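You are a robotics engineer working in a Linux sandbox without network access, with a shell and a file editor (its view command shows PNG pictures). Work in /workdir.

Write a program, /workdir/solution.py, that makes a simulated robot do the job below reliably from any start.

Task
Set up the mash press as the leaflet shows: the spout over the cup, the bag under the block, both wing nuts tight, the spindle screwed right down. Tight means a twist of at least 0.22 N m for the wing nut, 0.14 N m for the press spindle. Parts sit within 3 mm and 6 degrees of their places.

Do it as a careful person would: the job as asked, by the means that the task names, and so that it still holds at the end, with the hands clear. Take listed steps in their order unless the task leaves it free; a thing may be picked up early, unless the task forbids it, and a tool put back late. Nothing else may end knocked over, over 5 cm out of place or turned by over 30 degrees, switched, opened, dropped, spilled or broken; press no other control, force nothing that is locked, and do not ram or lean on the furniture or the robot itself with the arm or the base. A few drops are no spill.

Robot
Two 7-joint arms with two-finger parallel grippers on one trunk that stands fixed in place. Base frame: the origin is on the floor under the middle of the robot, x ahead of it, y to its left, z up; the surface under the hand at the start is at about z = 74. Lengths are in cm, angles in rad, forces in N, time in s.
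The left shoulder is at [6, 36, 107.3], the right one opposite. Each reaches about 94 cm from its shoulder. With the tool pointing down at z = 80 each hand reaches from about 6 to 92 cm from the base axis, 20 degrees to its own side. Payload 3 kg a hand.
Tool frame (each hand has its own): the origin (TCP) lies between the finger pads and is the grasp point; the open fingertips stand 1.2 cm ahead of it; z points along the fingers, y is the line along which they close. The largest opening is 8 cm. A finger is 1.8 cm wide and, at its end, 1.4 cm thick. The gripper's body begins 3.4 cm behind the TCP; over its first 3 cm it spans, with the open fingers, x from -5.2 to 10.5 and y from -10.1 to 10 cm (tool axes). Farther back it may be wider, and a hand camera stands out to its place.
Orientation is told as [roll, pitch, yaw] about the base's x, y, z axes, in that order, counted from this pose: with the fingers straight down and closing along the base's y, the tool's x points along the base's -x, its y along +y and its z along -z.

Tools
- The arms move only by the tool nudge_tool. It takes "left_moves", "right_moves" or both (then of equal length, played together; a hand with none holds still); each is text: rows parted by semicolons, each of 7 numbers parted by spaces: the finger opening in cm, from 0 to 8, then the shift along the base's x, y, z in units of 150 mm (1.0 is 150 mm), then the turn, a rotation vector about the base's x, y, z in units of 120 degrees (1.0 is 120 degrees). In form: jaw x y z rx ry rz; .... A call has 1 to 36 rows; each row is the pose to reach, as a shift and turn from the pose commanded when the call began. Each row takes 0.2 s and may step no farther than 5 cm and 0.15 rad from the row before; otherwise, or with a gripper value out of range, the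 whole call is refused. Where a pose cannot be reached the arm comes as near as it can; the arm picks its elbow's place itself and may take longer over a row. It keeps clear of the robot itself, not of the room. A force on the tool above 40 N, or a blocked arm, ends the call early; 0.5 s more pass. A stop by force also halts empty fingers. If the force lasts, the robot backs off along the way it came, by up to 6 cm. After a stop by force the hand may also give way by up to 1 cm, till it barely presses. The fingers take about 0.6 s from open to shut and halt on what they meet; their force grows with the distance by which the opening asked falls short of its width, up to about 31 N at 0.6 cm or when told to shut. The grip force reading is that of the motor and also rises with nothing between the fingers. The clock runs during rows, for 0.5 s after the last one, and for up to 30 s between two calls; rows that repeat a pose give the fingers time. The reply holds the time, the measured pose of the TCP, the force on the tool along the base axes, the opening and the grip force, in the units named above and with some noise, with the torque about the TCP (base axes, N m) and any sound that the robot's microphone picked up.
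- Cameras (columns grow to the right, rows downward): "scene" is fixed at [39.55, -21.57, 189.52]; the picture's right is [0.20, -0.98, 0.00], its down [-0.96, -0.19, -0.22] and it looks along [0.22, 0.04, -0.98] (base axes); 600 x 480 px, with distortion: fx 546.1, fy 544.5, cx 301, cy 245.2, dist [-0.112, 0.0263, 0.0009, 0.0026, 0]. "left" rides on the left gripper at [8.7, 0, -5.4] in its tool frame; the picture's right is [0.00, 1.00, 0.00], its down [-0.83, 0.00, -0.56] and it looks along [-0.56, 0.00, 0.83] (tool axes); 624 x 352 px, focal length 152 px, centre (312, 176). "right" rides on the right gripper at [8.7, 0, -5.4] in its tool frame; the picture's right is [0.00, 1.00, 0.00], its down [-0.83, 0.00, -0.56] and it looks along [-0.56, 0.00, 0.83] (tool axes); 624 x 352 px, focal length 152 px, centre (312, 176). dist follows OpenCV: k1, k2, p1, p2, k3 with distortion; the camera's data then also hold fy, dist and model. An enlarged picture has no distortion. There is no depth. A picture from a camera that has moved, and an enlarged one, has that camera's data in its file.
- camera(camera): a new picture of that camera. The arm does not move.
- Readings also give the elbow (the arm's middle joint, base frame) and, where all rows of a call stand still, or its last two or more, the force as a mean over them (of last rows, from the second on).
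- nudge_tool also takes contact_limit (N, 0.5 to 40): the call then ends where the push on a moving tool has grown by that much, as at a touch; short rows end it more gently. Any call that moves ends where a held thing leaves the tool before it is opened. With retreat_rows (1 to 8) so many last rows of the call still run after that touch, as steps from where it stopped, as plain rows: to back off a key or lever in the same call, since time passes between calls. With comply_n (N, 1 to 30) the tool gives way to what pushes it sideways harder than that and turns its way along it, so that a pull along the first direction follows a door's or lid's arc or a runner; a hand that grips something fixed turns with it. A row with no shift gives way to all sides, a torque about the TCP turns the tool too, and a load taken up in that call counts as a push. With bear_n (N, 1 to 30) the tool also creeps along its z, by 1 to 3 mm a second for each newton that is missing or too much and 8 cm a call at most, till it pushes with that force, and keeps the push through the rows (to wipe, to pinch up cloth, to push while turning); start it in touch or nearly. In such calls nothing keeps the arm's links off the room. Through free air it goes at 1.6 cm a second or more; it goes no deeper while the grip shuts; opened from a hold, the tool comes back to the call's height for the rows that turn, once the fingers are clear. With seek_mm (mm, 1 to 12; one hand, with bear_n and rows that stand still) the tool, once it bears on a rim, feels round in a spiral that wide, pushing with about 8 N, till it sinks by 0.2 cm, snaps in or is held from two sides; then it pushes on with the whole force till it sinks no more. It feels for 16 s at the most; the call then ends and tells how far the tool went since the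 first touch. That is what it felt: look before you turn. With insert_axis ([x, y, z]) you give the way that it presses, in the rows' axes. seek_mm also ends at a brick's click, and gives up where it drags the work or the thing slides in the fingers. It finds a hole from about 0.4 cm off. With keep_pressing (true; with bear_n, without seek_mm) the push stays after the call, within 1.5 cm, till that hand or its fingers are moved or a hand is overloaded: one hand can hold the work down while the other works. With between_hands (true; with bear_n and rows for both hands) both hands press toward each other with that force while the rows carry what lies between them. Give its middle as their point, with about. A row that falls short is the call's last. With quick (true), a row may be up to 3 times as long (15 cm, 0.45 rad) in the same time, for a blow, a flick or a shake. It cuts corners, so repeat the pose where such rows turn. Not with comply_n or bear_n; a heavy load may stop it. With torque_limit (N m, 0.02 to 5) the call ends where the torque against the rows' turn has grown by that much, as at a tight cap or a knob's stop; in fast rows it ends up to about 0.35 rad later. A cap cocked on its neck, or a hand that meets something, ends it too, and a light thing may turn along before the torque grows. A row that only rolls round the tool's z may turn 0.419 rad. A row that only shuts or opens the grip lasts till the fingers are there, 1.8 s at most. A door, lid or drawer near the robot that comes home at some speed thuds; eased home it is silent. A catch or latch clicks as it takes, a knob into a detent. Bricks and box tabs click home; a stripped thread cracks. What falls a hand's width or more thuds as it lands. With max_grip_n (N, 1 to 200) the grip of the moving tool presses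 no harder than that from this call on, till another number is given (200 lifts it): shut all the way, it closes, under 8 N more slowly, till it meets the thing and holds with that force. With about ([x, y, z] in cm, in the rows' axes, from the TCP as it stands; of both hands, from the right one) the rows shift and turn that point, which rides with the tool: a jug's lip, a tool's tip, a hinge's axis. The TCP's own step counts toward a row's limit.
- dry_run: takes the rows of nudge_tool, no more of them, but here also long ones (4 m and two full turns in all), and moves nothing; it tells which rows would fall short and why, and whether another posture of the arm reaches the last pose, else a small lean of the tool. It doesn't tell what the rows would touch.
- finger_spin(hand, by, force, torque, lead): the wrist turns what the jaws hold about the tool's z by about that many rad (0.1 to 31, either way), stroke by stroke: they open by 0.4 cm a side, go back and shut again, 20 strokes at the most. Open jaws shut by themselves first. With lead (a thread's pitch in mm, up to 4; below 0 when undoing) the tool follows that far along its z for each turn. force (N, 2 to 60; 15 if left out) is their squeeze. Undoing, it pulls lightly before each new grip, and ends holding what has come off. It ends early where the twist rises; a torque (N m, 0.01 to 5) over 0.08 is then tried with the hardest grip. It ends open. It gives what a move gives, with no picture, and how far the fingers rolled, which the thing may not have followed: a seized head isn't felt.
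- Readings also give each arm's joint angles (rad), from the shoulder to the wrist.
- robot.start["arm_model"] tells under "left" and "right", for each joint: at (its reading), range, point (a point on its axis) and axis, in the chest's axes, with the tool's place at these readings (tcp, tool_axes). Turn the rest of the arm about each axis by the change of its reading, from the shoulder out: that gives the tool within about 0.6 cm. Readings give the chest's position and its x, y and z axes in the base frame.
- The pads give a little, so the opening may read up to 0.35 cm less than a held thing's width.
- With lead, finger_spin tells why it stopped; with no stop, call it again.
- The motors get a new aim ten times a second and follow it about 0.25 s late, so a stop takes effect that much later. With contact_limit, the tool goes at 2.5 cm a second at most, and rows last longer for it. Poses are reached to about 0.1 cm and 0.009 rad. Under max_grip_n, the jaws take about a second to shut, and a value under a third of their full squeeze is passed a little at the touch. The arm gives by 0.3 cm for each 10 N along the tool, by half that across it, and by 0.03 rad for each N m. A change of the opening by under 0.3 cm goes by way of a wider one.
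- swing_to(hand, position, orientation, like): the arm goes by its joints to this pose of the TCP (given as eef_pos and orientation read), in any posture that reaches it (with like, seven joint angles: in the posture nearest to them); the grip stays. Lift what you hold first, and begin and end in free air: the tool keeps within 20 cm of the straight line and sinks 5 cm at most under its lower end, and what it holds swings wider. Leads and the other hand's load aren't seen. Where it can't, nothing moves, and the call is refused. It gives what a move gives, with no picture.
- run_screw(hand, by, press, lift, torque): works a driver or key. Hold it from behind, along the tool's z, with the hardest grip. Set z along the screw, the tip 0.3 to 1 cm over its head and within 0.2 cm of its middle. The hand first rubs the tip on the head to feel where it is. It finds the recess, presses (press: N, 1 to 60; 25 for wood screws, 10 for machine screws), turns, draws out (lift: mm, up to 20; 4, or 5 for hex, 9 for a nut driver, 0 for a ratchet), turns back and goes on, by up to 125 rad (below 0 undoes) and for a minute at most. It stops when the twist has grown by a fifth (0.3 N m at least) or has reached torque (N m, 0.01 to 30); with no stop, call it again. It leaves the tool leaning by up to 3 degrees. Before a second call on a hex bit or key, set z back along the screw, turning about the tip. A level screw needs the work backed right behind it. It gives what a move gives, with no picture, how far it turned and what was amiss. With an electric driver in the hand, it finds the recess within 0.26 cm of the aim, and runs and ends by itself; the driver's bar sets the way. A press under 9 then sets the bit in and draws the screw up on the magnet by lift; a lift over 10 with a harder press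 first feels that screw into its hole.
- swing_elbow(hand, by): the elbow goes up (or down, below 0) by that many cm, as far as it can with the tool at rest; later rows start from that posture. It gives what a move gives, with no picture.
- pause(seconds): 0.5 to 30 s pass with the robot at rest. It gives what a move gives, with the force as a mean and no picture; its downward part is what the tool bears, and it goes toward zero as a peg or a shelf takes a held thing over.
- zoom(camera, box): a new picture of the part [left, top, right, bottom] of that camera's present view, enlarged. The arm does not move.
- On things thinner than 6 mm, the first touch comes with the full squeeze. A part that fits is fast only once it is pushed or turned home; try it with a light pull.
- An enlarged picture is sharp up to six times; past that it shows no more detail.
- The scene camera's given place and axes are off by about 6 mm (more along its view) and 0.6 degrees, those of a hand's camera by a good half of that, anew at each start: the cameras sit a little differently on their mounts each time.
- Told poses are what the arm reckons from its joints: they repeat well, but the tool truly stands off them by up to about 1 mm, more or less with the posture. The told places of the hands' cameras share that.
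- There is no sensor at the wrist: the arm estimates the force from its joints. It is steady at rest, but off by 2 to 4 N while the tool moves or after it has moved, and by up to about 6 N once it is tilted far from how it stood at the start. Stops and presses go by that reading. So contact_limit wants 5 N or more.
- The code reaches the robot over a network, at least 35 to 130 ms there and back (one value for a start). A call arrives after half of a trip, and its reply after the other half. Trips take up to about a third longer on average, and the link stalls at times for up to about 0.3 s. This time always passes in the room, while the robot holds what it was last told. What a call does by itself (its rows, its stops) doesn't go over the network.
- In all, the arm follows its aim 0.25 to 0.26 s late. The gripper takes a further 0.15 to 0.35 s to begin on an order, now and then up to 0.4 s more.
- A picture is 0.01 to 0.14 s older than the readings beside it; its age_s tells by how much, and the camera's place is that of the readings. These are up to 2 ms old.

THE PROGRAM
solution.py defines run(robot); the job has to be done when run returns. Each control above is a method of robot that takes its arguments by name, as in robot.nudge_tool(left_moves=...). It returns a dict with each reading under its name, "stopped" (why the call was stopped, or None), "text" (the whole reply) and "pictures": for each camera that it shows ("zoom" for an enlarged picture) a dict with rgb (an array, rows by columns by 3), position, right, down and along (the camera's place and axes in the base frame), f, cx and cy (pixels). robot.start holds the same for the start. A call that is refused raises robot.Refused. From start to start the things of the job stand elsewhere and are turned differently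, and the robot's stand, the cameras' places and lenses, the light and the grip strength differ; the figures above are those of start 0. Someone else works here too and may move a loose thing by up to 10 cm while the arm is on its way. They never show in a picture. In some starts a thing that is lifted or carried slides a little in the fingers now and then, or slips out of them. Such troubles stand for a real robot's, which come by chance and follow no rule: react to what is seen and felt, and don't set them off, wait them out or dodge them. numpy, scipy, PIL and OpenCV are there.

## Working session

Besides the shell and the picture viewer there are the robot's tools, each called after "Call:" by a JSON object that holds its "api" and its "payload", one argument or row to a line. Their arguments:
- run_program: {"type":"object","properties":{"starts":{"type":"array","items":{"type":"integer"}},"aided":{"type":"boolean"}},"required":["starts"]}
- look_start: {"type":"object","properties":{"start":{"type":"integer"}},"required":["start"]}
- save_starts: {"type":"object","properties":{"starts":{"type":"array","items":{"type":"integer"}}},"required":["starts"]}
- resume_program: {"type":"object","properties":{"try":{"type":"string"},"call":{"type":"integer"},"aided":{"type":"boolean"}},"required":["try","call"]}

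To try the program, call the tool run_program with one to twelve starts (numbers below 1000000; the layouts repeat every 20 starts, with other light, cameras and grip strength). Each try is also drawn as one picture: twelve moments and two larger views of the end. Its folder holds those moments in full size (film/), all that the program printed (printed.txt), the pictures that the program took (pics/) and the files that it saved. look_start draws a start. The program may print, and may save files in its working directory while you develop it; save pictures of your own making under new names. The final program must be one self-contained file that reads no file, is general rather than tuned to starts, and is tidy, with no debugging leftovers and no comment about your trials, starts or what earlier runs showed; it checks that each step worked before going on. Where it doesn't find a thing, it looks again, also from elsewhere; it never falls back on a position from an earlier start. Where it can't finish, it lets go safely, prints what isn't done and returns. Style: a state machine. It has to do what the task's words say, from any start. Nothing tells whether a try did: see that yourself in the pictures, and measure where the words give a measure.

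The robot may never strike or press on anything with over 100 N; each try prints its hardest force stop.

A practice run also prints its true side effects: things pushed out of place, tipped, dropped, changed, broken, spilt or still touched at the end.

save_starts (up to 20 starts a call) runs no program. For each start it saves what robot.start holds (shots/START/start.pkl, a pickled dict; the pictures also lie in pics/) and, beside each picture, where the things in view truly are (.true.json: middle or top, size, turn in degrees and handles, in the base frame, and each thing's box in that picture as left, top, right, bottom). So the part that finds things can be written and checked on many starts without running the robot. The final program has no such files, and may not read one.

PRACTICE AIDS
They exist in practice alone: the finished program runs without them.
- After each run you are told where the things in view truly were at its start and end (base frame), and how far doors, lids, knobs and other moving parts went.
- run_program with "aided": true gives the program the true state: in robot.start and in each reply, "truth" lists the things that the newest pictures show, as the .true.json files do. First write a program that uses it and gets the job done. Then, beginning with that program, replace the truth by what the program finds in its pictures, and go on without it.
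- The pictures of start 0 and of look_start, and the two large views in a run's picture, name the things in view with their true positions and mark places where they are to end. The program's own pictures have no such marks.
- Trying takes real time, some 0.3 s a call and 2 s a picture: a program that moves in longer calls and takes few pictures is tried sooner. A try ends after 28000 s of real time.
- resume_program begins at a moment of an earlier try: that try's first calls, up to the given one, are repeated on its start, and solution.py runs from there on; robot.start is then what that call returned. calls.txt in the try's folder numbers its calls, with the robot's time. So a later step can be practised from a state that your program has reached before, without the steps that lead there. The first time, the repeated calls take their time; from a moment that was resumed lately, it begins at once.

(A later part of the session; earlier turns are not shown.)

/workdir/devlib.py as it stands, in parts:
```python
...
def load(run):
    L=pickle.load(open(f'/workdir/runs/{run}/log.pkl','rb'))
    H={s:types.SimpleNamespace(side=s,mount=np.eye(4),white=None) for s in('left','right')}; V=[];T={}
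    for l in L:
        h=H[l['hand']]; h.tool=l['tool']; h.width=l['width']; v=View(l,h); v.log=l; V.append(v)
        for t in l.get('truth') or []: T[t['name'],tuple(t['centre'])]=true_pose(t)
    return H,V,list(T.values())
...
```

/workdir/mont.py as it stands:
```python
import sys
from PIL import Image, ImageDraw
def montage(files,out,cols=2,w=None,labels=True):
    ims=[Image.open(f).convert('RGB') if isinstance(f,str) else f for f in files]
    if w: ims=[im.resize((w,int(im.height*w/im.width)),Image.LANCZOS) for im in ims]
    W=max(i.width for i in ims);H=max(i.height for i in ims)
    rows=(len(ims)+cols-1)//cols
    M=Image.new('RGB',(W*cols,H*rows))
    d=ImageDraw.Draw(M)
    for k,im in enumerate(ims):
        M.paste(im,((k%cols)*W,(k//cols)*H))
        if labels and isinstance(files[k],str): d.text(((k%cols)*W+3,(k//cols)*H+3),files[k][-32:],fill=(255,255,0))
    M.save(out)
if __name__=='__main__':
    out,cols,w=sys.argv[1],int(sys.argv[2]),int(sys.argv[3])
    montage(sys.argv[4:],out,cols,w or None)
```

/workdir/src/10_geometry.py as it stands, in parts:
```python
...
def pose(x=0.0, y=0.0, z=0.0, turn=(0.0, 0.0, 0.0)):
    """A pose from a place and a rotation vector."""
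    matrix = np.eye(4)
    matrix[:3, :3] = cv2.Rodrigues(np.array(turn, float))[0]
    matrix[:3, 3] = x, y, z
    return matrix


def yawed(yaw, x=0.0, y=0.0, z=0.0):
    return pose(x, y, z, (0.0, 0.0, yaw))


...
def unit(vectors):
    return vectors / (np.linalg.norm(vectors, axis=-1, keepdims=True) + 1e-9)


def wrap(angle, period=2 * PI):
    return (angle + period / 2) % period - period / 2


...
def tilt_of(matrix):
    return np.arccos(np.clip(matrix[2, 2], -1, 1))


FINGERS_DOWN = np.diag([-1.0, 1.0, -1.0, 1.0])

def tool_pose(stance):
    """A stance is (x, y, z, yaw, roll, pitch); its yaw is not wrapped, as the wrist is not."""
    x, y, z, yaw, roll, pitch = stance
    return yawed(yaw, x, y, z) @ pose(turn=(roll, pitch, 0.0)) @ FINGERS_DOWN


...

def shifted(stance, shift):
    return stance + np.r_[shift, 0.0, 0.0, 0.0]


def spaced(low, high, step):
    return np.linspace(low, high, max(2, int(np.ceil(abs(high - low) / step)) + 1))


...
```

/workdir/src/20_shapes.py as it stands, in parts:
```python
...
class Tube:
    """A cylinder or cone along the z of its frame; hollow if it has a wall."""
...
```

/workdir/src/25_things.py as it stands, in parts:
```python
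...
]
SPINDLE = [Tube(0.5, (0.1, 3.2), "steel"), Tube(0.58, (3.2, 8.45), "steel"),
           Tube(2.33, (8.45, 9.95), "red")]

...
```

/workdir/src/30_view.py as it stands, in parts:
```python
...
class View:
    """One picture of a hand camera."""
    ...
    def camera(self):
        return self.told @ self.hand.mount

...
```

View /workdir/tmp/a.png

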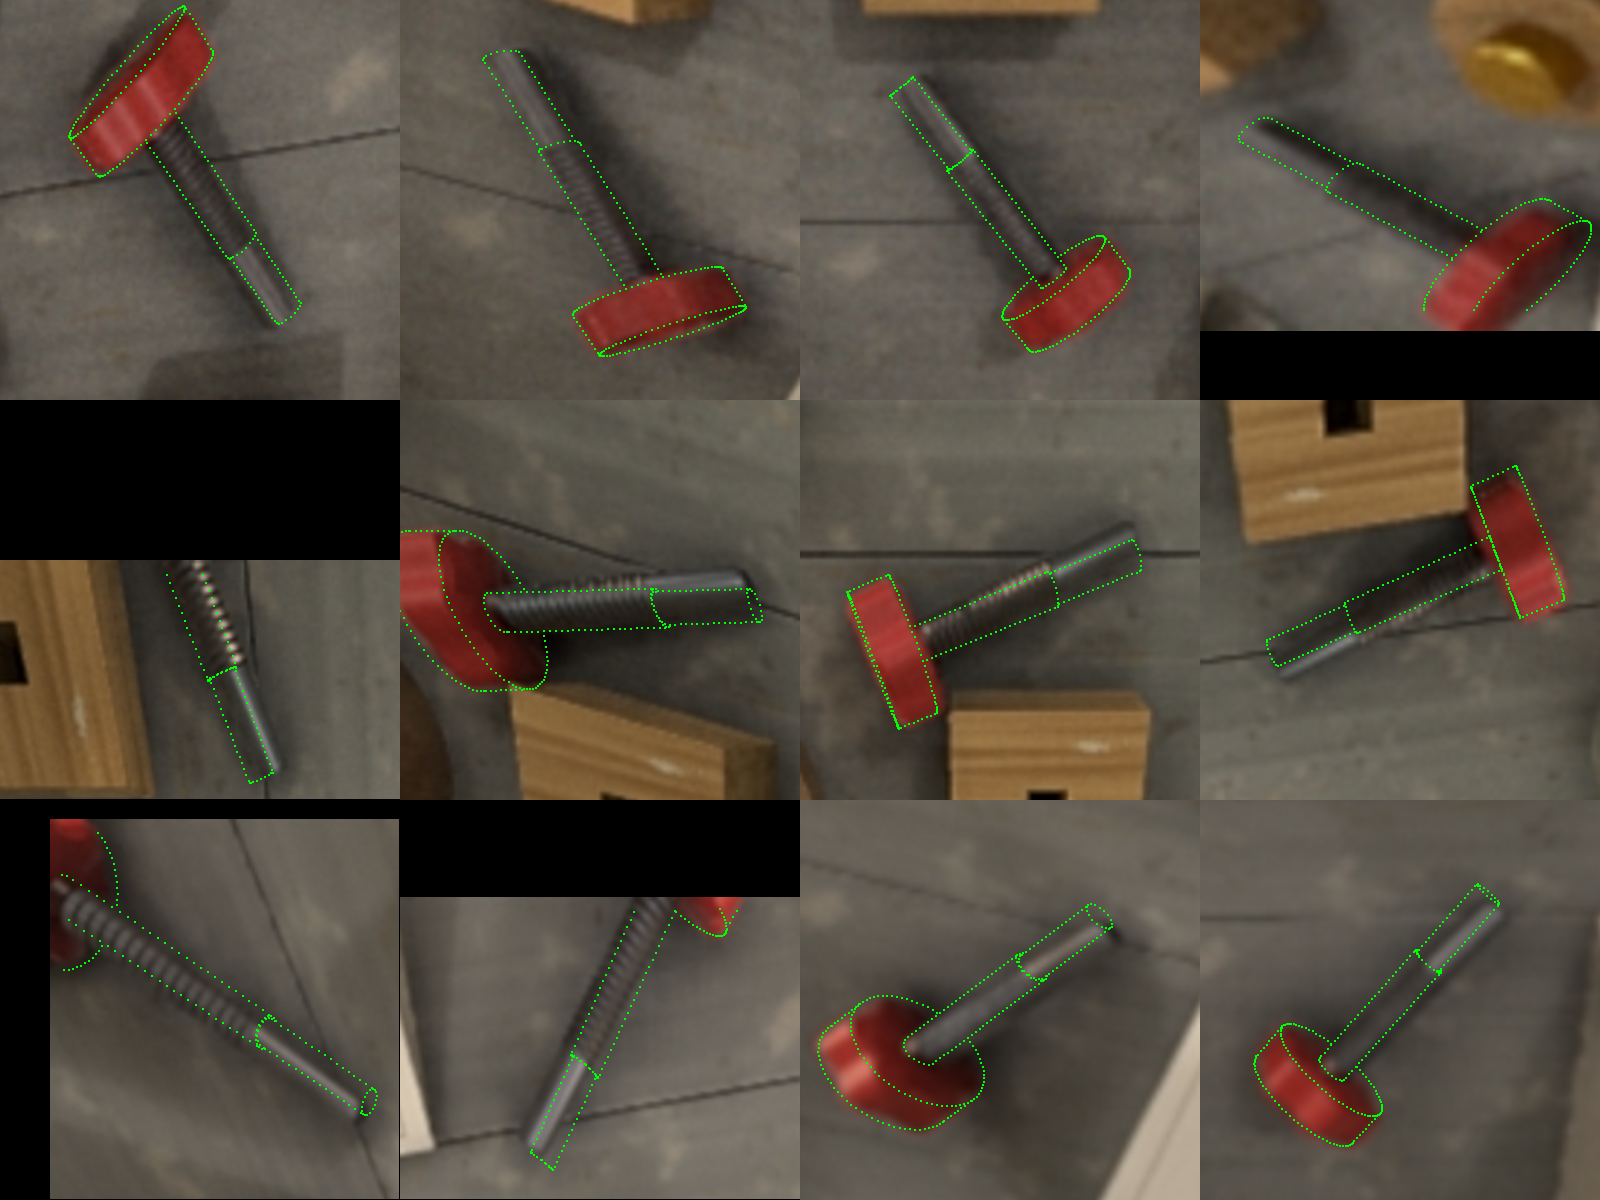

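Call:
{"api": "run_program", "payload": {
  "starts": [2,3,6,9,13,16,17,18],
  "aided": true
}}

```text
start 2: the program ran to its end; ended at 38 s after 22 calls; force stops 0; side effects: none; picture: runs/021_start2/film.png
truly, at the start (base frame, cm): drip cup middle [49.6, -11.8, 75.8], turned 171.0 degrees; drip pan middle [59.7, 5.5, 75.0], turned 89.0 degrees; perforated barrel middle [78.6, -8.2, 77.3], turned 154.0 degrees; cassava mash bag middle [75.4, 2.8, 76.6], turned 70.0 degrees; pressing block middle [71.0, -37.4, 75.8], turned -77.0 degrees; cross beam middle [47.4, -42.4, 75.4], turned 126.0 degrees; wing nut middle [52.7, -27.9, 75.2], turned -92.0 degrees; wing nut middle [61.5, -38.9, 75.2], turned -110.0 degrees; press spindle middle [83.1, -49.0, 75.5], turned -161.0 degrees
truly, at the end (base frame, cm): drip cup middle [49.6, -11.8, 75.8], turned 171.0 degrees; drip pan middle [59.7, 5.5, 75.0], turned 89.0 degrees; perforated barrel middle [78.6, -8.2, 77.3], turned 154.0 degrees; cassava mash bag middle [75.4, 2.8, 76.6], turned 70.0 degrees; pressing block middle [71.0, -37.4, 75.8], turned -77.0 degrees; cross beam middle [47.4, -42.4, 75.4], turned 126.0 degrees; wing nut middle [52.7, -27.9, 75.2], turned -92.0 degrees; wing nut middle [61.5, -38.9, 75.2], turned -110.0 degrees; press spindle middle [83.1, -49.0, 75.5], turned -161.0 degrees; leaflet middle [94.4, -19.0, 87.3], turned -90.0 degrees; spindle holder middle [73.1, -48.5, 75.8], turned -90.0 degrees

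start 3: the program ran to its end; ended at 38 s after 22 calls; force stops 0; side effects: none; picture: runs/021_start3/film.png
truly, at the start (base frame, cm): drip cup middle [52.7, -7.1, 75.8], turned 9.0 degrees; drip pan middle [52.7, 8.5, 75.0], turned -137.0 degrees; perforated barrel middle [82.0, 4.4, 77.3], turned 77.0 degrees; cassava mash bag middle [80.6, 14.4, 76.6], turned -42.0 degrees; pressing block middle [81.2, -33.2, 75.8], turned -66.0 degrees; cross beam middle [47.7, -30.3, 75.4], turned 62.0 degrees; wing nut middle [59.3, -23.7, 75.2], turned 89.0 degrees; wing nut middle [68.2, -30.0, 75.2], turned 23.0 degrees; press spindle middle [62.8, -44.5, 75.5], turned -157.0 degrees; new millstone middle [64.6, -57.5, 76.5], turned -80.0 degrees; spindle holder middle [78.1, -43.5, 75.8], turned -90.0 degrees
truly, at the end (base frame, cm): drip cup middle [52.7, -7.1, 75.8], turned 9.0 degrees; drip pan middle [52.7, 8.5, 75.0], turned -137.0 degrees; perforated barrel middle [82.0, 4.4, 77.3], turned 77.0 degrees; cassava mash bag middle [80.6, 14.4, 76.6], turned -42.0 degrees; pressing block middle [81.2, -33.2, 75.8], turned -66.0 degrees; cross beam middle [47.7, -30.3, 75.4], turned 62.0 degrees; wing nut middle [59.3, -23.7, 75.2], turned 89.0 degrees; wing nut middle [68.2, -30.0, 75.2], turned 23.0 degrees; press spindle middle [62.8, -44.5, 75.5], turned -157.0 degrees; spindle holder middle [78.1, -43.5, 75.8], turned -90.0 degrees; leaflet middle [99.0, -11.6, 87.3], turned -89.0 degrees

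start 6: the program ran to its end; ended at 39 s after 22 calls; force stops 0; side effects: none; picture: runs/021_start6/film.png
truly, at the start (base frame, cm): drip cup middle [59.1, -6.8, 75.8], turned -130.0 degrees; drip pan middle [62.6, 9.4, 75.0], turned -164.0 degrees; perforated barrel middle [82.3, -3.8, 77.3], turned -108.0 degrees; cassava mash bag middle [79.4, 7.9, 76.6], turned 1.0 degrees; pressing block middle [84.2, -24.2, 75.8], turned 72.0 degrees; cross beam middle [52.8, -24.1, 75.4], turned -58.0 degrees; wing nut middle [67.7, -33.0, 75.2], turned -113.0 degrees; wing nut middle [54.0, -38.8, 75.2], turned 85.0 degrees; press spindle middle [81.2, -36.3, 75.5], turned 97.0 degrees
truly, at the end (base frame, cm): drip cup middle [59.1, -6.8, 75.8], turned -130.0 degrees; drip pan middle [62.6, 9.4, 75.0], turned -164.0 degrees; perforated barrel middle [82.3, -3.8, 77.3], turned -108.0 degrees; cassava mash bag middle [79.4, 7.9, 76.6], turned 1.0 degrees; pressing block middle [84.2, -24.2, 75.8], turned 72.0 degrees; cross beam middle [52.8, -24.1, 75.4], turned -58.0 degrees; wing nut middle [67.7, -33.0, 75.2], turned -113.0 degrees; wing nut middle [54.0, -38.8, 75.2], turned 85.0 degrees; press spindle middle [81.2, -36.3, 75.5], turned 97.0 degrees; spindle holder middle [78.1, -43.5, 75.8], turned -90.0 degrees; leaflet middle [99.4, -14.0, 87.3], turned -90.0 degrees

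start 9: the program ran to its end; ended at 39 s after 22 calls; force stops 0; side effects: none; picture: runs/021_start9/film.png
truly, at the start (base frame, cm): drip cup middle [55.4, -8.6, 75.8], turned 133.0 degrees; drip pan middle [62.7, 7.9, 75.0], turned -146.0 degrees; perforated barrel middle [78.3, -10.7, 77.3], turned 39.0 degrees; cassava mash bag middle [79.2, 10.1, 76.6], turned -128.0 degrees; pressing block middle [73.9, -37.9, 75.8], turned 128.0 degrees; cross beam middle [44.5, -31.9, 75.4], turned 27.0 degrees; wing nut middle [62.6, -36.2, 75.2], turned -135.0 degrees; wing nut middle [60.6, -45.6, 75.2], turned -162.0 degrees; press spindle middle [83.9, -46.9, 75.5], turned -4.0 degrees
truly, at the end (base frame, cm): drip cup middle [55.4, -8.6, 75.8], turned 133.0 degrees; drip pan middle [62.7, 7.9, 75.0], turned -146.0 degrees; perforated barrel middle [78.3, -10.7, 77.3], turned 39.0 degrees; cassava mash bag middle [79.2, 10.1, 76.6], turned -128.0 degrees; pressing block middle [73.9, -37.9, 75.8], turned 128.0 degrees; cross beam middle [44.5, -31.9, 75.4], turned 27.0 degrees; wing nut middle [62.6, -36.2, 75.2], turned -135.0 degrees; wing nut middle [60.6, -45.6, 75.2], turned -162.0 degrees; press spindle middle [83.9, -46.9, 75.5], turned -4.0 degrees; leaflet middle [95.0, -17.7, 87.3], turned -90.0 degrees; spindle holder middle [73.1, -48.5, 75.8], turned -90.0 degrees

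start 13: the program ran to its end; ended at 39 s after 22 calls; force stops 0; side effects: none; picture: runs/021_start13/film.png
truly, at the start (base frame, cm): drip cup middle [59.4, -4.6, 75.8], turned -36.0 degrees; drip pan middle [54.7, 11.7, 75.0], turned 43.0 degrees; perforated barrel middle [82.8, 7.2, 77.3], turned -180.0 degrees; cassava mash bag middle [73.4, 18.4, 76.6], turned -14.0 degrees; pressing block middle [83.9, -22.6, 75.8], turned 63.0 degrees; cross beam middle [45.2, -26.0, 75.4], turned 166.0 degrees; wing nut middle [65.2, -31.5, 75.2], turned 77.0 degrees; wing nut middle [58.5, -38.3, 75.2], turned 13.0 degrees; press spindle middle [80.3, -33.4, 75.5], turned 56.0 degrees
truly, at the end (base frame, cm): drip cup middle [59.4, -4.6, 75.8], turned -36.0 degrees; drip pan middle [54.7, 11.7, 75.0], turned 43.0 degrees; perforated barrel middle [82.8, 7.2, 77.3], turned -180.0 degrees; cassava mash bag middle [73.4, 18.4, 76.6], turned -14.0 degrees; pressing block middle [83.9, -22.6, 75.8], turned 63.0 degrees; cross beam middle [45.2, -26.0, 75.4], turned 166.0 degrees; wing nut middle [65.2, -31.5, 75.2], turned 77.0 degrees; wing nut middle [58.5, -38.3, 75.2], turned 13.0 degrees; press spindle middle [80.3, -33.4, 75.5], turned 56.0 degrees; spindle holder middle [78.0, -43.5, 75.8], turned -90.0 degrees; leaflet middle [99.8, -19.4, 87.3], turned -89.0 degrees

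start 16: the program ran to its end; ended at 40 s after 22 calls; force stops 0; side effects: none; picture: runs/021_start16/film.png
truly, at the start (base frame, cm): drip cup middle [44.9, -11.9, 75.8], turned 172.0 degrees; drip pan middle [55.1, 15.6, 75.0], turned 22.0 degrees; perforated barrel middle [71.5, 7.4, 77.3], turned 146.0 degrees; cassava mash bag middle [73.3, 24.9, 76.6], turned -56.0 degrees; pressing block middle [77.9, -33.8, 75.8], turned -105.0 degrees; cross beam middle [56.3, -36.0, 75.4], turned -76.0 degrees; wing nut middle [54.5, -17.5, 75.2], turned -121.0 degrees; wing nut middle [64.2, -36.7, 75.2], turned 53.0 degrees; press spindle middle [88.9, -41.5, 75.5], turned -34.0 degrees
truly, at the end (base frame, cm): drip cup middle [44.9, -11.9, 75.8], turned 172.0 degrees; drip pan middle [55.1, 15.6, 75.0], turned 22.0 degrees; perforated barrel middle [71.5, 7.4, 77.3], turned 146.0 degrees; cassava mash bag middle [73.3, 24.9, 76.6], turned -56.0 degrees; pressing block middle [77.9, -33.8, 75.8], turned -105.0 degrees; cross beam middle [56.3, -36.0, 75.4], turned -76.0 degrees; wing nut middle [54.5, -17.5, 75.2], turned -121.0 degrees; wing nut middle [64.2, -36.7, 75.2], turned 53.0 degrees; press spindle middle [88.9, -41.5, 75.5], turned -34.0 degrees; spindle holder middle [78.1, -43.5, 75.8], turned -90.0 degrees; leaflet middle [98.8, -11.5, 87.3], turned -88.0 degrees

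start 17: the program ran to its end; ended at 39 s after 22 calls; force stops 0; side effects: none; picture: runs/021_start17/film.png
truly, at the start (base frame, cm): drip cup middle [46.6, -11.2, 75.8], turned -166.0 degrees; drip pan middle [54.2, 6.3, 75.0], turned 82.0 degrees; perforated barrel middle [79.1, -14.5, 77.3], turned -178.0 degrees; cassava mash bag middle [73.2, 0.2, 76.6], turned -65.0 degrees; pressing block middle [77.8, -37.9, 75.8], turned -130.0 degrees; cross beam middle [45.0, -27.6, 75.4], turned 130.0 degrees; wing nut middle [59.1, -42.0, 75.2], turned -126.0 degrees; wing nut middle [63.4, -51.5, 75.2], turned 148.0 degrees; press spindle middle [81.3, -49.6, 75.5], turned 177.0 degrees; new millstone middle [59.6, -62.5, 76.5], turned -80.0 degrees
truly, at the end (base frame, cm): drip cup middle [46.6, -11.2, 75.8], turned -166.0 degrees; drip pan middle [54.2, 6.3, 75.0], turned 82.0 degrees; perforated barrel middle [79.1, -14.5, 77.3], turned -178.0 degrees; cassava mash bag middle [73.2, 0.2, 76.6], turned -65.0 degrees; pressing block middle [77.8, -37.9, 75.8], turned -130.0 degrees; cross beam middle [45.0, -27.6, 75.4], turned 130.0 degrees; wing nut middle [59.1, -42.0, 75.2], turned -126.0 degrees; wing nut middle [63.4, -51.5, 75.2], turned 148.0 degrees; press spindle middle [81.3, -49.6, 75.5], turned 177.0 degrees; leaflet middle [95.0, -21.0, 87.3], turned -90.0 degrees; spindle holder middle [73.1, -48.5, 75.8], turned -90.0 degrees

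start 18: the program ran to its end; ended at 39 s after 22 calls; force stops 0; side effects: none; picture: runs/021_start18/film.png
truly, at the start (base frame, cm): drip cup middle [58.0, 2.8, 75.8], turned -140.0 degrees; drip pan middle [61.0, 18.4, 75.0], turned 33.0 degrees; perforated barrel middle [75.8, 7.0, 77.3], turned 116.0 degrees; cassava mash bag middle [88.1, 15.5, 76.6], turned -72.0 degrees; pressing block middle [81.1, -30.3, 75.8], turned 12.0 degrees; cross beam middle [52.3, -12.0, 75.4], turned -56.0 degrees; wing nut middle [62.0, -34.8, 75.2], turned -154.0 degrees; wing nut middle [58.8, -40.7, 75.2], turned -94.0 degrees; press spindle middle [93.8, -42.2, 75.5], turned -43.0 degrees; new millstone middle [64.6, -57.5, 76.5], turned -80.0 degrees; thumb nut middle [58.1, -67.5, 74.8], turned 90.0 degrees; spindle holder middle [78.0, -43.5, 75.8], turned -90.0 degrees
truly, at the end (base frame, cm): drip cup middle [58.0, 2.8, 75.8], turned -140.0 degrees; drip pan middle [61.0, 18.4, 75.0], turned 33.0 degrees; perforated barrel middle [75.8, 7.0, 77.3], turned 116.0 degrees; cassava mash bag middle [88.1, 15.5, 76.6], turned -72.0 degrees; pressing block middle [81.1, -30.3, 75.8], turned 12.0 degrees; cross beam middle [52.3, -12.0, 75.4], turned -56.0 degrees; wing nut middle [62.0, -34.8, 75.2], turned -154.0 degrees; wing nut middle [58.8, -40.7, 75.2], turned -94.0 degrees; press spindle middle [93.8, -42.2, 75.5], turned -43.0 degrees; spindle holder middle [78.0, -43.5, 75.8], turned -90.0 degrees; leaflet middle [99.4, -14.0, 87.3], turned -90.0 degrees
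```

```bash
cd /workdir && for k in 2 3 6 9 13 16 17 18; do ln -s 021_start$k runs/020_start$k; done
python3 - <<'EOF'
s=open('src/10_geometry.py').read()
a=s.index('def tool_pose'); b=s.index('def shifted')
s=s[:a]+'''def stance_at(x, y, z, yaw=0.0, pitch=0.0):
    """A stance is a tool pose as (x, y, z, yaw, lean about x, lean about y).

    Its yaw is not wrapped, as the wrist is not. A pitch leans it about the line of closing.
    """
    return np.array([x, y, z, yaw, -pitch * np.sin(yaw), pitch * np.cos(yaw)])


def tool_pose(stance):
    return pose(*stance[:3], (*stance[4:], 0.0)) @ yawed(stance[3]) @ FINGERS_DOWN


def stance_of(tool, near_yaw):
    """The stance of a tool pose, with the yaw that lies nearest to near_yaw."""
    turned = tool @ FINGERS_DOWN
    yaw = np.arctan2(turned[1, 0] - turned[0, 1], turned[0, 0] + turned[1, 1])
    lean = unit(np.array([-turned[1, 2], turned[0, 2]])) * tilt_of(turned)
    return np.array([*tool[:3, 3], near_yaw + wrap(yaw - near_yaw), *lean])


def lean_of(stance):
    return np.hypot(*stance[4:])


def between(stances, step, turn):
    """Stances along straight lines through the given ones, at most step and turn apart."""
    rows = []
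    for start, goal in zip(stances, stances[1:]):
        change = goal - start
        count = max(np.linalg.norm(change[:3]) / step, (abs(change[3]) + lean_of(change)) / turn, 1)
        rows += [start + change * share for share in spaced(0, 1, 1 / count)[1:]]
    return rows


'''+s[b:]
s=s.replace('''def shifted(stance, shift):
    return stance + np.r_[shift, 0.0, 0.0, 0.0]''','''def shifted(stance, x=0.0, y=0.0, z=0.0, yaw=0.0):
    return stance + (x, y, z, yaw, 0.0, 0.0)''')
s=s.replace("int(np.ceil(abs(high - low) / step)) + 1","int(np.ceil(abs(high - low) / step - 1e-6)) + 1")
open('src/10_geometry.py','w').write(s)
s=open('src/25_things.py').read()
s=s.replace('Tube(0.58, (3.2, 8.45), "steel")','Tube(0.58, (3.2, 8.42), "steel")').replace('Tube(2.33, (8.45, 9.95), "red")','Tube(2.37, (8.42, 9.98), "red")')
open('src/25_things.py','w').write(s)
EOF
cat > src/40_arm.py <<'EOF'
# ---------------------------------------------------------------------------------------- arms

UPPER_ARM, FOREARM, FOREARM_KINK = 32.66, 39.28, 0.211
WRIST_BACK, WRIST_ASIDE = 20.7, 8.8


class Link:
    """The robot and its newest readings."""

    def __init__(self, robot):
        self.robot, self.reply = robot, robot.start

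    def call(self, control, **arguments):
        self.reply = getattr(self.robot, control)(**arguments)
        return self.reply


class Hand:
    """One arm with its gripper and camera."""

    def __init__(self, link, side):
        self.link, self.side = link, side
        self.sign = 1 if side == "right" else -1
        start = link.robot.start
        self.shoulder = np.add(start["arm_model"][side]["point"][0], start["chest position"])
        self.jaw = min(8.0, self.width)
        self.mount = np.eye(4)
        self.white = None
        self.lens = View(start["pictures"][side], self)

    def reading(self, name):
        return np.array(self.link.reply[f"{self.side}_{name}"], float)

    @property
    def width(self):
        return float(self.reading("gripper_width"))

    @property
    def tool(self):
        turn = Rotation.from_euler("xyz", self.reading("orientation")).as_rotvec()
        return pose(*self.reading("eef_pos"), turn) @ FINGERS_DOWN

    @property
    def stance(self):
        tool = self.tool
        return stance_of(tool, self.bearing(tool) - self.sign * self.reading("joint angles")[6])

    def bearing(self, tool):
        return np.arctan2(*(tool[:3, 3] - self.shoulder)[1::-1])

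    def stances(self, tool):
        """The stance of a tool pose with the yaw that lies most within the wrist's range."""
        return stance_of(tool, self.bearing(tool) + 0.785 * self.sign)

    def posture(self, stance):
        """How near the joints come to their limits (below 0: beyond), and points along the arm."""
        tool = tool_pose(stance)
        fingers = tool[:3, 2]
        back = tool[:3, 3] - WRIST_BACK * fingers
        hinge = unit(cross(UP, back - self.shoulder))
        for _ in range(5):
            outward = unit(cross(fingers, hinge))
            wrist = back - WRIST_ASIDE * outward
            reach = np.linalg.norm(wrist - self.shoulder)
            ahead = (wrist - self.shoulder) / reach
            left = unit(cross(UP, ahead))
            cosine = (FOREARM ** 2 + reach ** 2 - UPPER_ARM ** 2) / (2 * FOREARM * reach)
            dip = np.arccos(np.clip(cosine, -1, 1)) + FOREARM_KINK
            forearm = np.cos(dip) * ahead - np.sin(dip) * cross(ahead, left)
            normal = cross(forearm, fingers)
            hinge = unit(0.4 * hinge + 0.6 * unit(normal * np.sign(normal @ left) + 0.02 * left))
        twist = np.arccos(np.clip(hinge @ left, -1, 1))
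        bend = np.arctan2(normal @ hinge, forearm @ fingers)
        roll = np.arctan2(tool[:3, 0] @ hinge * -1, -tool[:3, 0] @ outward)
        roll += np.round((stance[3] - self.bearing(tool) - roll) / (2 * PI)) * 2 * PI
        ease = min((UPPER_ARM + FOREARM - reach) / 8, (reach - 24) / 8, bend + 0.45,
                   (0.5 + 2 * abs(bend)) - twist, 2.8 - abs(roll - 0.785 * self.sign))
        elbow_way = [wrist - length * forearm + 3 * hinge for length in (8, 16, 24)]
        self.debug = reach, twist, bend, roll
        return ease, np.array([back, wrist, wrist + 4 * hinge, *elbow_way])
EOF
python3 - <<'EOF'
s=open('/workdir/src/10_geometry.py').read()
s=s.replace('''def wrap(''','''def cross(a, b):
    return np.array([a[1] * b[2] - a[2] * b[1], a[2] * b[0] - a[0] * b[2], a[0] * b[1] - a[1] * b[0]])


def wrap(''',1)
open('/workdir/src/10_geometry.py','w').write(s)
EOF
cat >> devlib.py <<'EOF'
def fake_link(k=0):
    st=pickle.load(open(f'/workdir/shots/{k}/start.pkl','rb'))
    return Link(types.SimpleNamespace(start=st))
EOF
cat > t_arm.py <<'EOF'
from devlib import *
link=fake_link(); H={s:Hand(link,s) for s in('left','right')}
rows=[]
for r in ('020_start0','006_start0','017_start0','018_start0','011_start0'):
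    for l in pickle.load(open(f'runs/{r}/log.pkl','rb')):
        if 'tool' in l: tool=l['tool']
        else: tool=np.eye(4); tool[:3,:3]=l['R']; tool[:3,3]=l['tcp']
        h=H[l['hand']]; q=np.array(l['q']); st=stance_of(tool,h.bearing(tool)-h.sign*q[6])
        assert np.abs(tool_pose(st)-tool).max()<1e-6
        e,p=h.posture(st); reach,tw,b,ro=h.debug
        if lean_of(st)>0.2 or r=='020_start0': print(r[:3],h.side[0],st,f'ease {e:.2f} reach {reach:.1f} tw {tw:.2f}/{q[4]:.2f} bend {b:.2f}/{q[5]:.2f} roll {ro:.2f}/{-h.sign*q[6]:.2f}')
EOF
python3 t_arm.py | awk 'NR<=10 || NR%2==0'
```

```text
020 l [ 50.03  13.96 105.99  -0.    -0.     0.25] ease 1.63 reach 49.8 tw 0.10/0.11 bend 1.31/1.31 roll 0.39/0.39
020 l [ 71.98   8.04 105.95  -0.3   -0.     0.  ] ease 0.76 reach 65.9 tw 0.00/-0.05 bend 1.29/1.29 roll 0.10/0.12
020 l [ 64.01  14.03 106.12  -1.57   0.09  -0.  ] ease 1.61 reach 57.4 tw 0.09/-0.16 bend 1.16/1.17 roll -1.14/-1.10
020 l [ 65.96   9.97 105.96  -3.     0.03  -0.2 ] ease 1.09 reach 56.0 tw 0.14/-0.27 bend 0.91/0.92 roll -2.49/-2.41
020 r [ 50.07 -31.99 105.99   0.    -0.     0.26] ease 1.77 reach 46.0 tw 0.02/0.03 bend 1.32/1.32 roll -0.08/-0.07
020 r [ 75.93 -46.04 106.01   0.     0.01  -0.  ] ease 0.90 reach 64.8 tw 0.01/0.04 bend 1.25/1.25 roll 0.15/0.16
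020 r [ 74.03 -18.02 106.     0.3   -0.04   0.09] ease 0.64 reach 66.8 tw 0.01/-0.06 bend 1.42/1.42 roll 0.03/0.01
020 r [ 64.01 -28.04 106.02   1.57   0.     0.  ] ease 1.53 reach 53.5 tw 0.00/-0.02 bend 1.08/1.08 roll 1.44/1.42
020 r [ 71.98 -37.95 105.99   3.01  -0.02  -0.15] ease 0.56 reach 57.1 tw 0.01/-0.10 bend 0.94/0.95 roll 3.03/2.97
020 r [ 62.01 -21.97 105.98  -1.3    0.01  -0.  ] ease 0.48 reach 52.5 tw 0.01/0.01 bend 1.06/1.06 roll -1.54/-1.54
006 l [50.81 18.38 97.71 -1.4   0.29  0.05] ease 1.48 reach 44.6 tw 0.27/-0.28 bend 1.03/1.03 roll -0.79/-0.78
006 l [42.99 17.52 95.97 -1.46  0.35 -0.36] ease 1.07 reach 32.6 tw 0.74/-0.70 bend 0.74/0.70 roll -0.30/-0.33
006 l [49.63  5.91 97.56  1.2  -0.28  0.12] ease 0.56 reach 44.8 tw 0.40/0.41 bend 0.81/0.80 roll 1.45/1.45
006 l [49.48 14.14 86.42 -1.57 -0.4  -0.  ] ease 0.56 reach 38.9 tw 0.87/0.55 bend 0.47/0.34 roll -1.92/-1.70
006 l [73.92 11.46 98.18 -0.5   0.16  0.28] ease 0.05 reach 71.5 tw 0.05/-0.41 bend 1.77/1.81 roll -0.14/-0.04
006 l [77.55 17.77 86.83  0.   -0.   -0.45] ease 0.71 reach 57.7 tw 0.35/-0.53 bend 0.28/0.30 roll 0.56/0.68
006 l [ 67.53  -4.4  104.59  -0.68   0.16   0.14] ease 0.00 reach 71.9 tw 0.05/-0.35 bend 1.82/1.85 roll -0.09/-0.03
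006 r [ 48.9  -44.38  97.61   1.4   -0.3    0.05] ease 1.30 reach 37.2 tw 0.40/-0.45 bend 0.85/0.86 roll 1.22/1.19
006 r [ 40.88 -43.52  96.     1.46  -0.35  -0.36] ease -0.28 reach 21.8 tw 0.84/-0.88 bend 0.32/0.32 roll 0.94/0.91
006 r [ 47.66 -31.9   97.64  -1.2    0.28   0.11] ease 1.04 reach 37.3 tw 0.34/0.36 bend 0.94/0.94 roll -0.98/-0.96
006 r [ 48.74 -34.27  86.35   0.4    0.15  -0.37] ease -0.25 reach 31.9 tw 1.23/1.48 bend -0.24/0.01 roll -0.58/1.68
006 r [ 58.18 -42.71  83.12  -0.3   -0.15  -0.48] ease 0.14 reach 37.1 tw 0.42/0.05 bend -0.31/-0.30 roll 0.15/-0.21
006 r [ 71.45 -38.29  87.36   0.49   0.19  -0.35] ease 0.57 reach 51.4 tw 0.60/0.42 bend 0.34/0.29 roll 1.06/0.94
006 r [ 72.54 -15.38 104.05   0.66  -0.22   0.34] ease 0.00 reach 71.9 tw 0.10/-0.14 bend 2.00/2.03 roll 0.35/0.35
006 r [ 54.28 -14.17  94.69   0.    -0.    -0.6 ] ease -0.37 reach 38.9 tw 1.27/-1.32 bend 0.20/0.19 roll -1.55/-1.60
017 r [ 90.95 -40.22  75.67   2.97  -0.1   -0.54] ease 0.32 reach 69.3 tw 0.20/-0.34 bend 0.30/0.31 roll 2.85/2.77
017 r [ 60.85 -36.69  76.41  -0.2    0.15   0.73] ease 1.12 reach 63.0 tw 0.10/0.96 bend 1.49/1.83 roll -0.10/0.37
017 r [ 72.1  -13.99 103.95  -0.     0.01  -0.65] ease 0.50 reach 52.1 tw 0.60/1.49 bend 0.30/0.83 roll -0.83/0.42
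018 r [ 72.14 -14.31 103.09  -0.     0.01  -0.65] ease 0.44 reach 52.0 tw 0.62/1.50 bend 0.28/0.81 roll -0.84/0.43
018 r [ 72.03 -14.24  98.86  -0.     0.    -0.65] ease 0.17 reach 52.0 tw 0.78/1.58 bend 0.22/0.76 roll -1.00/0.46
```

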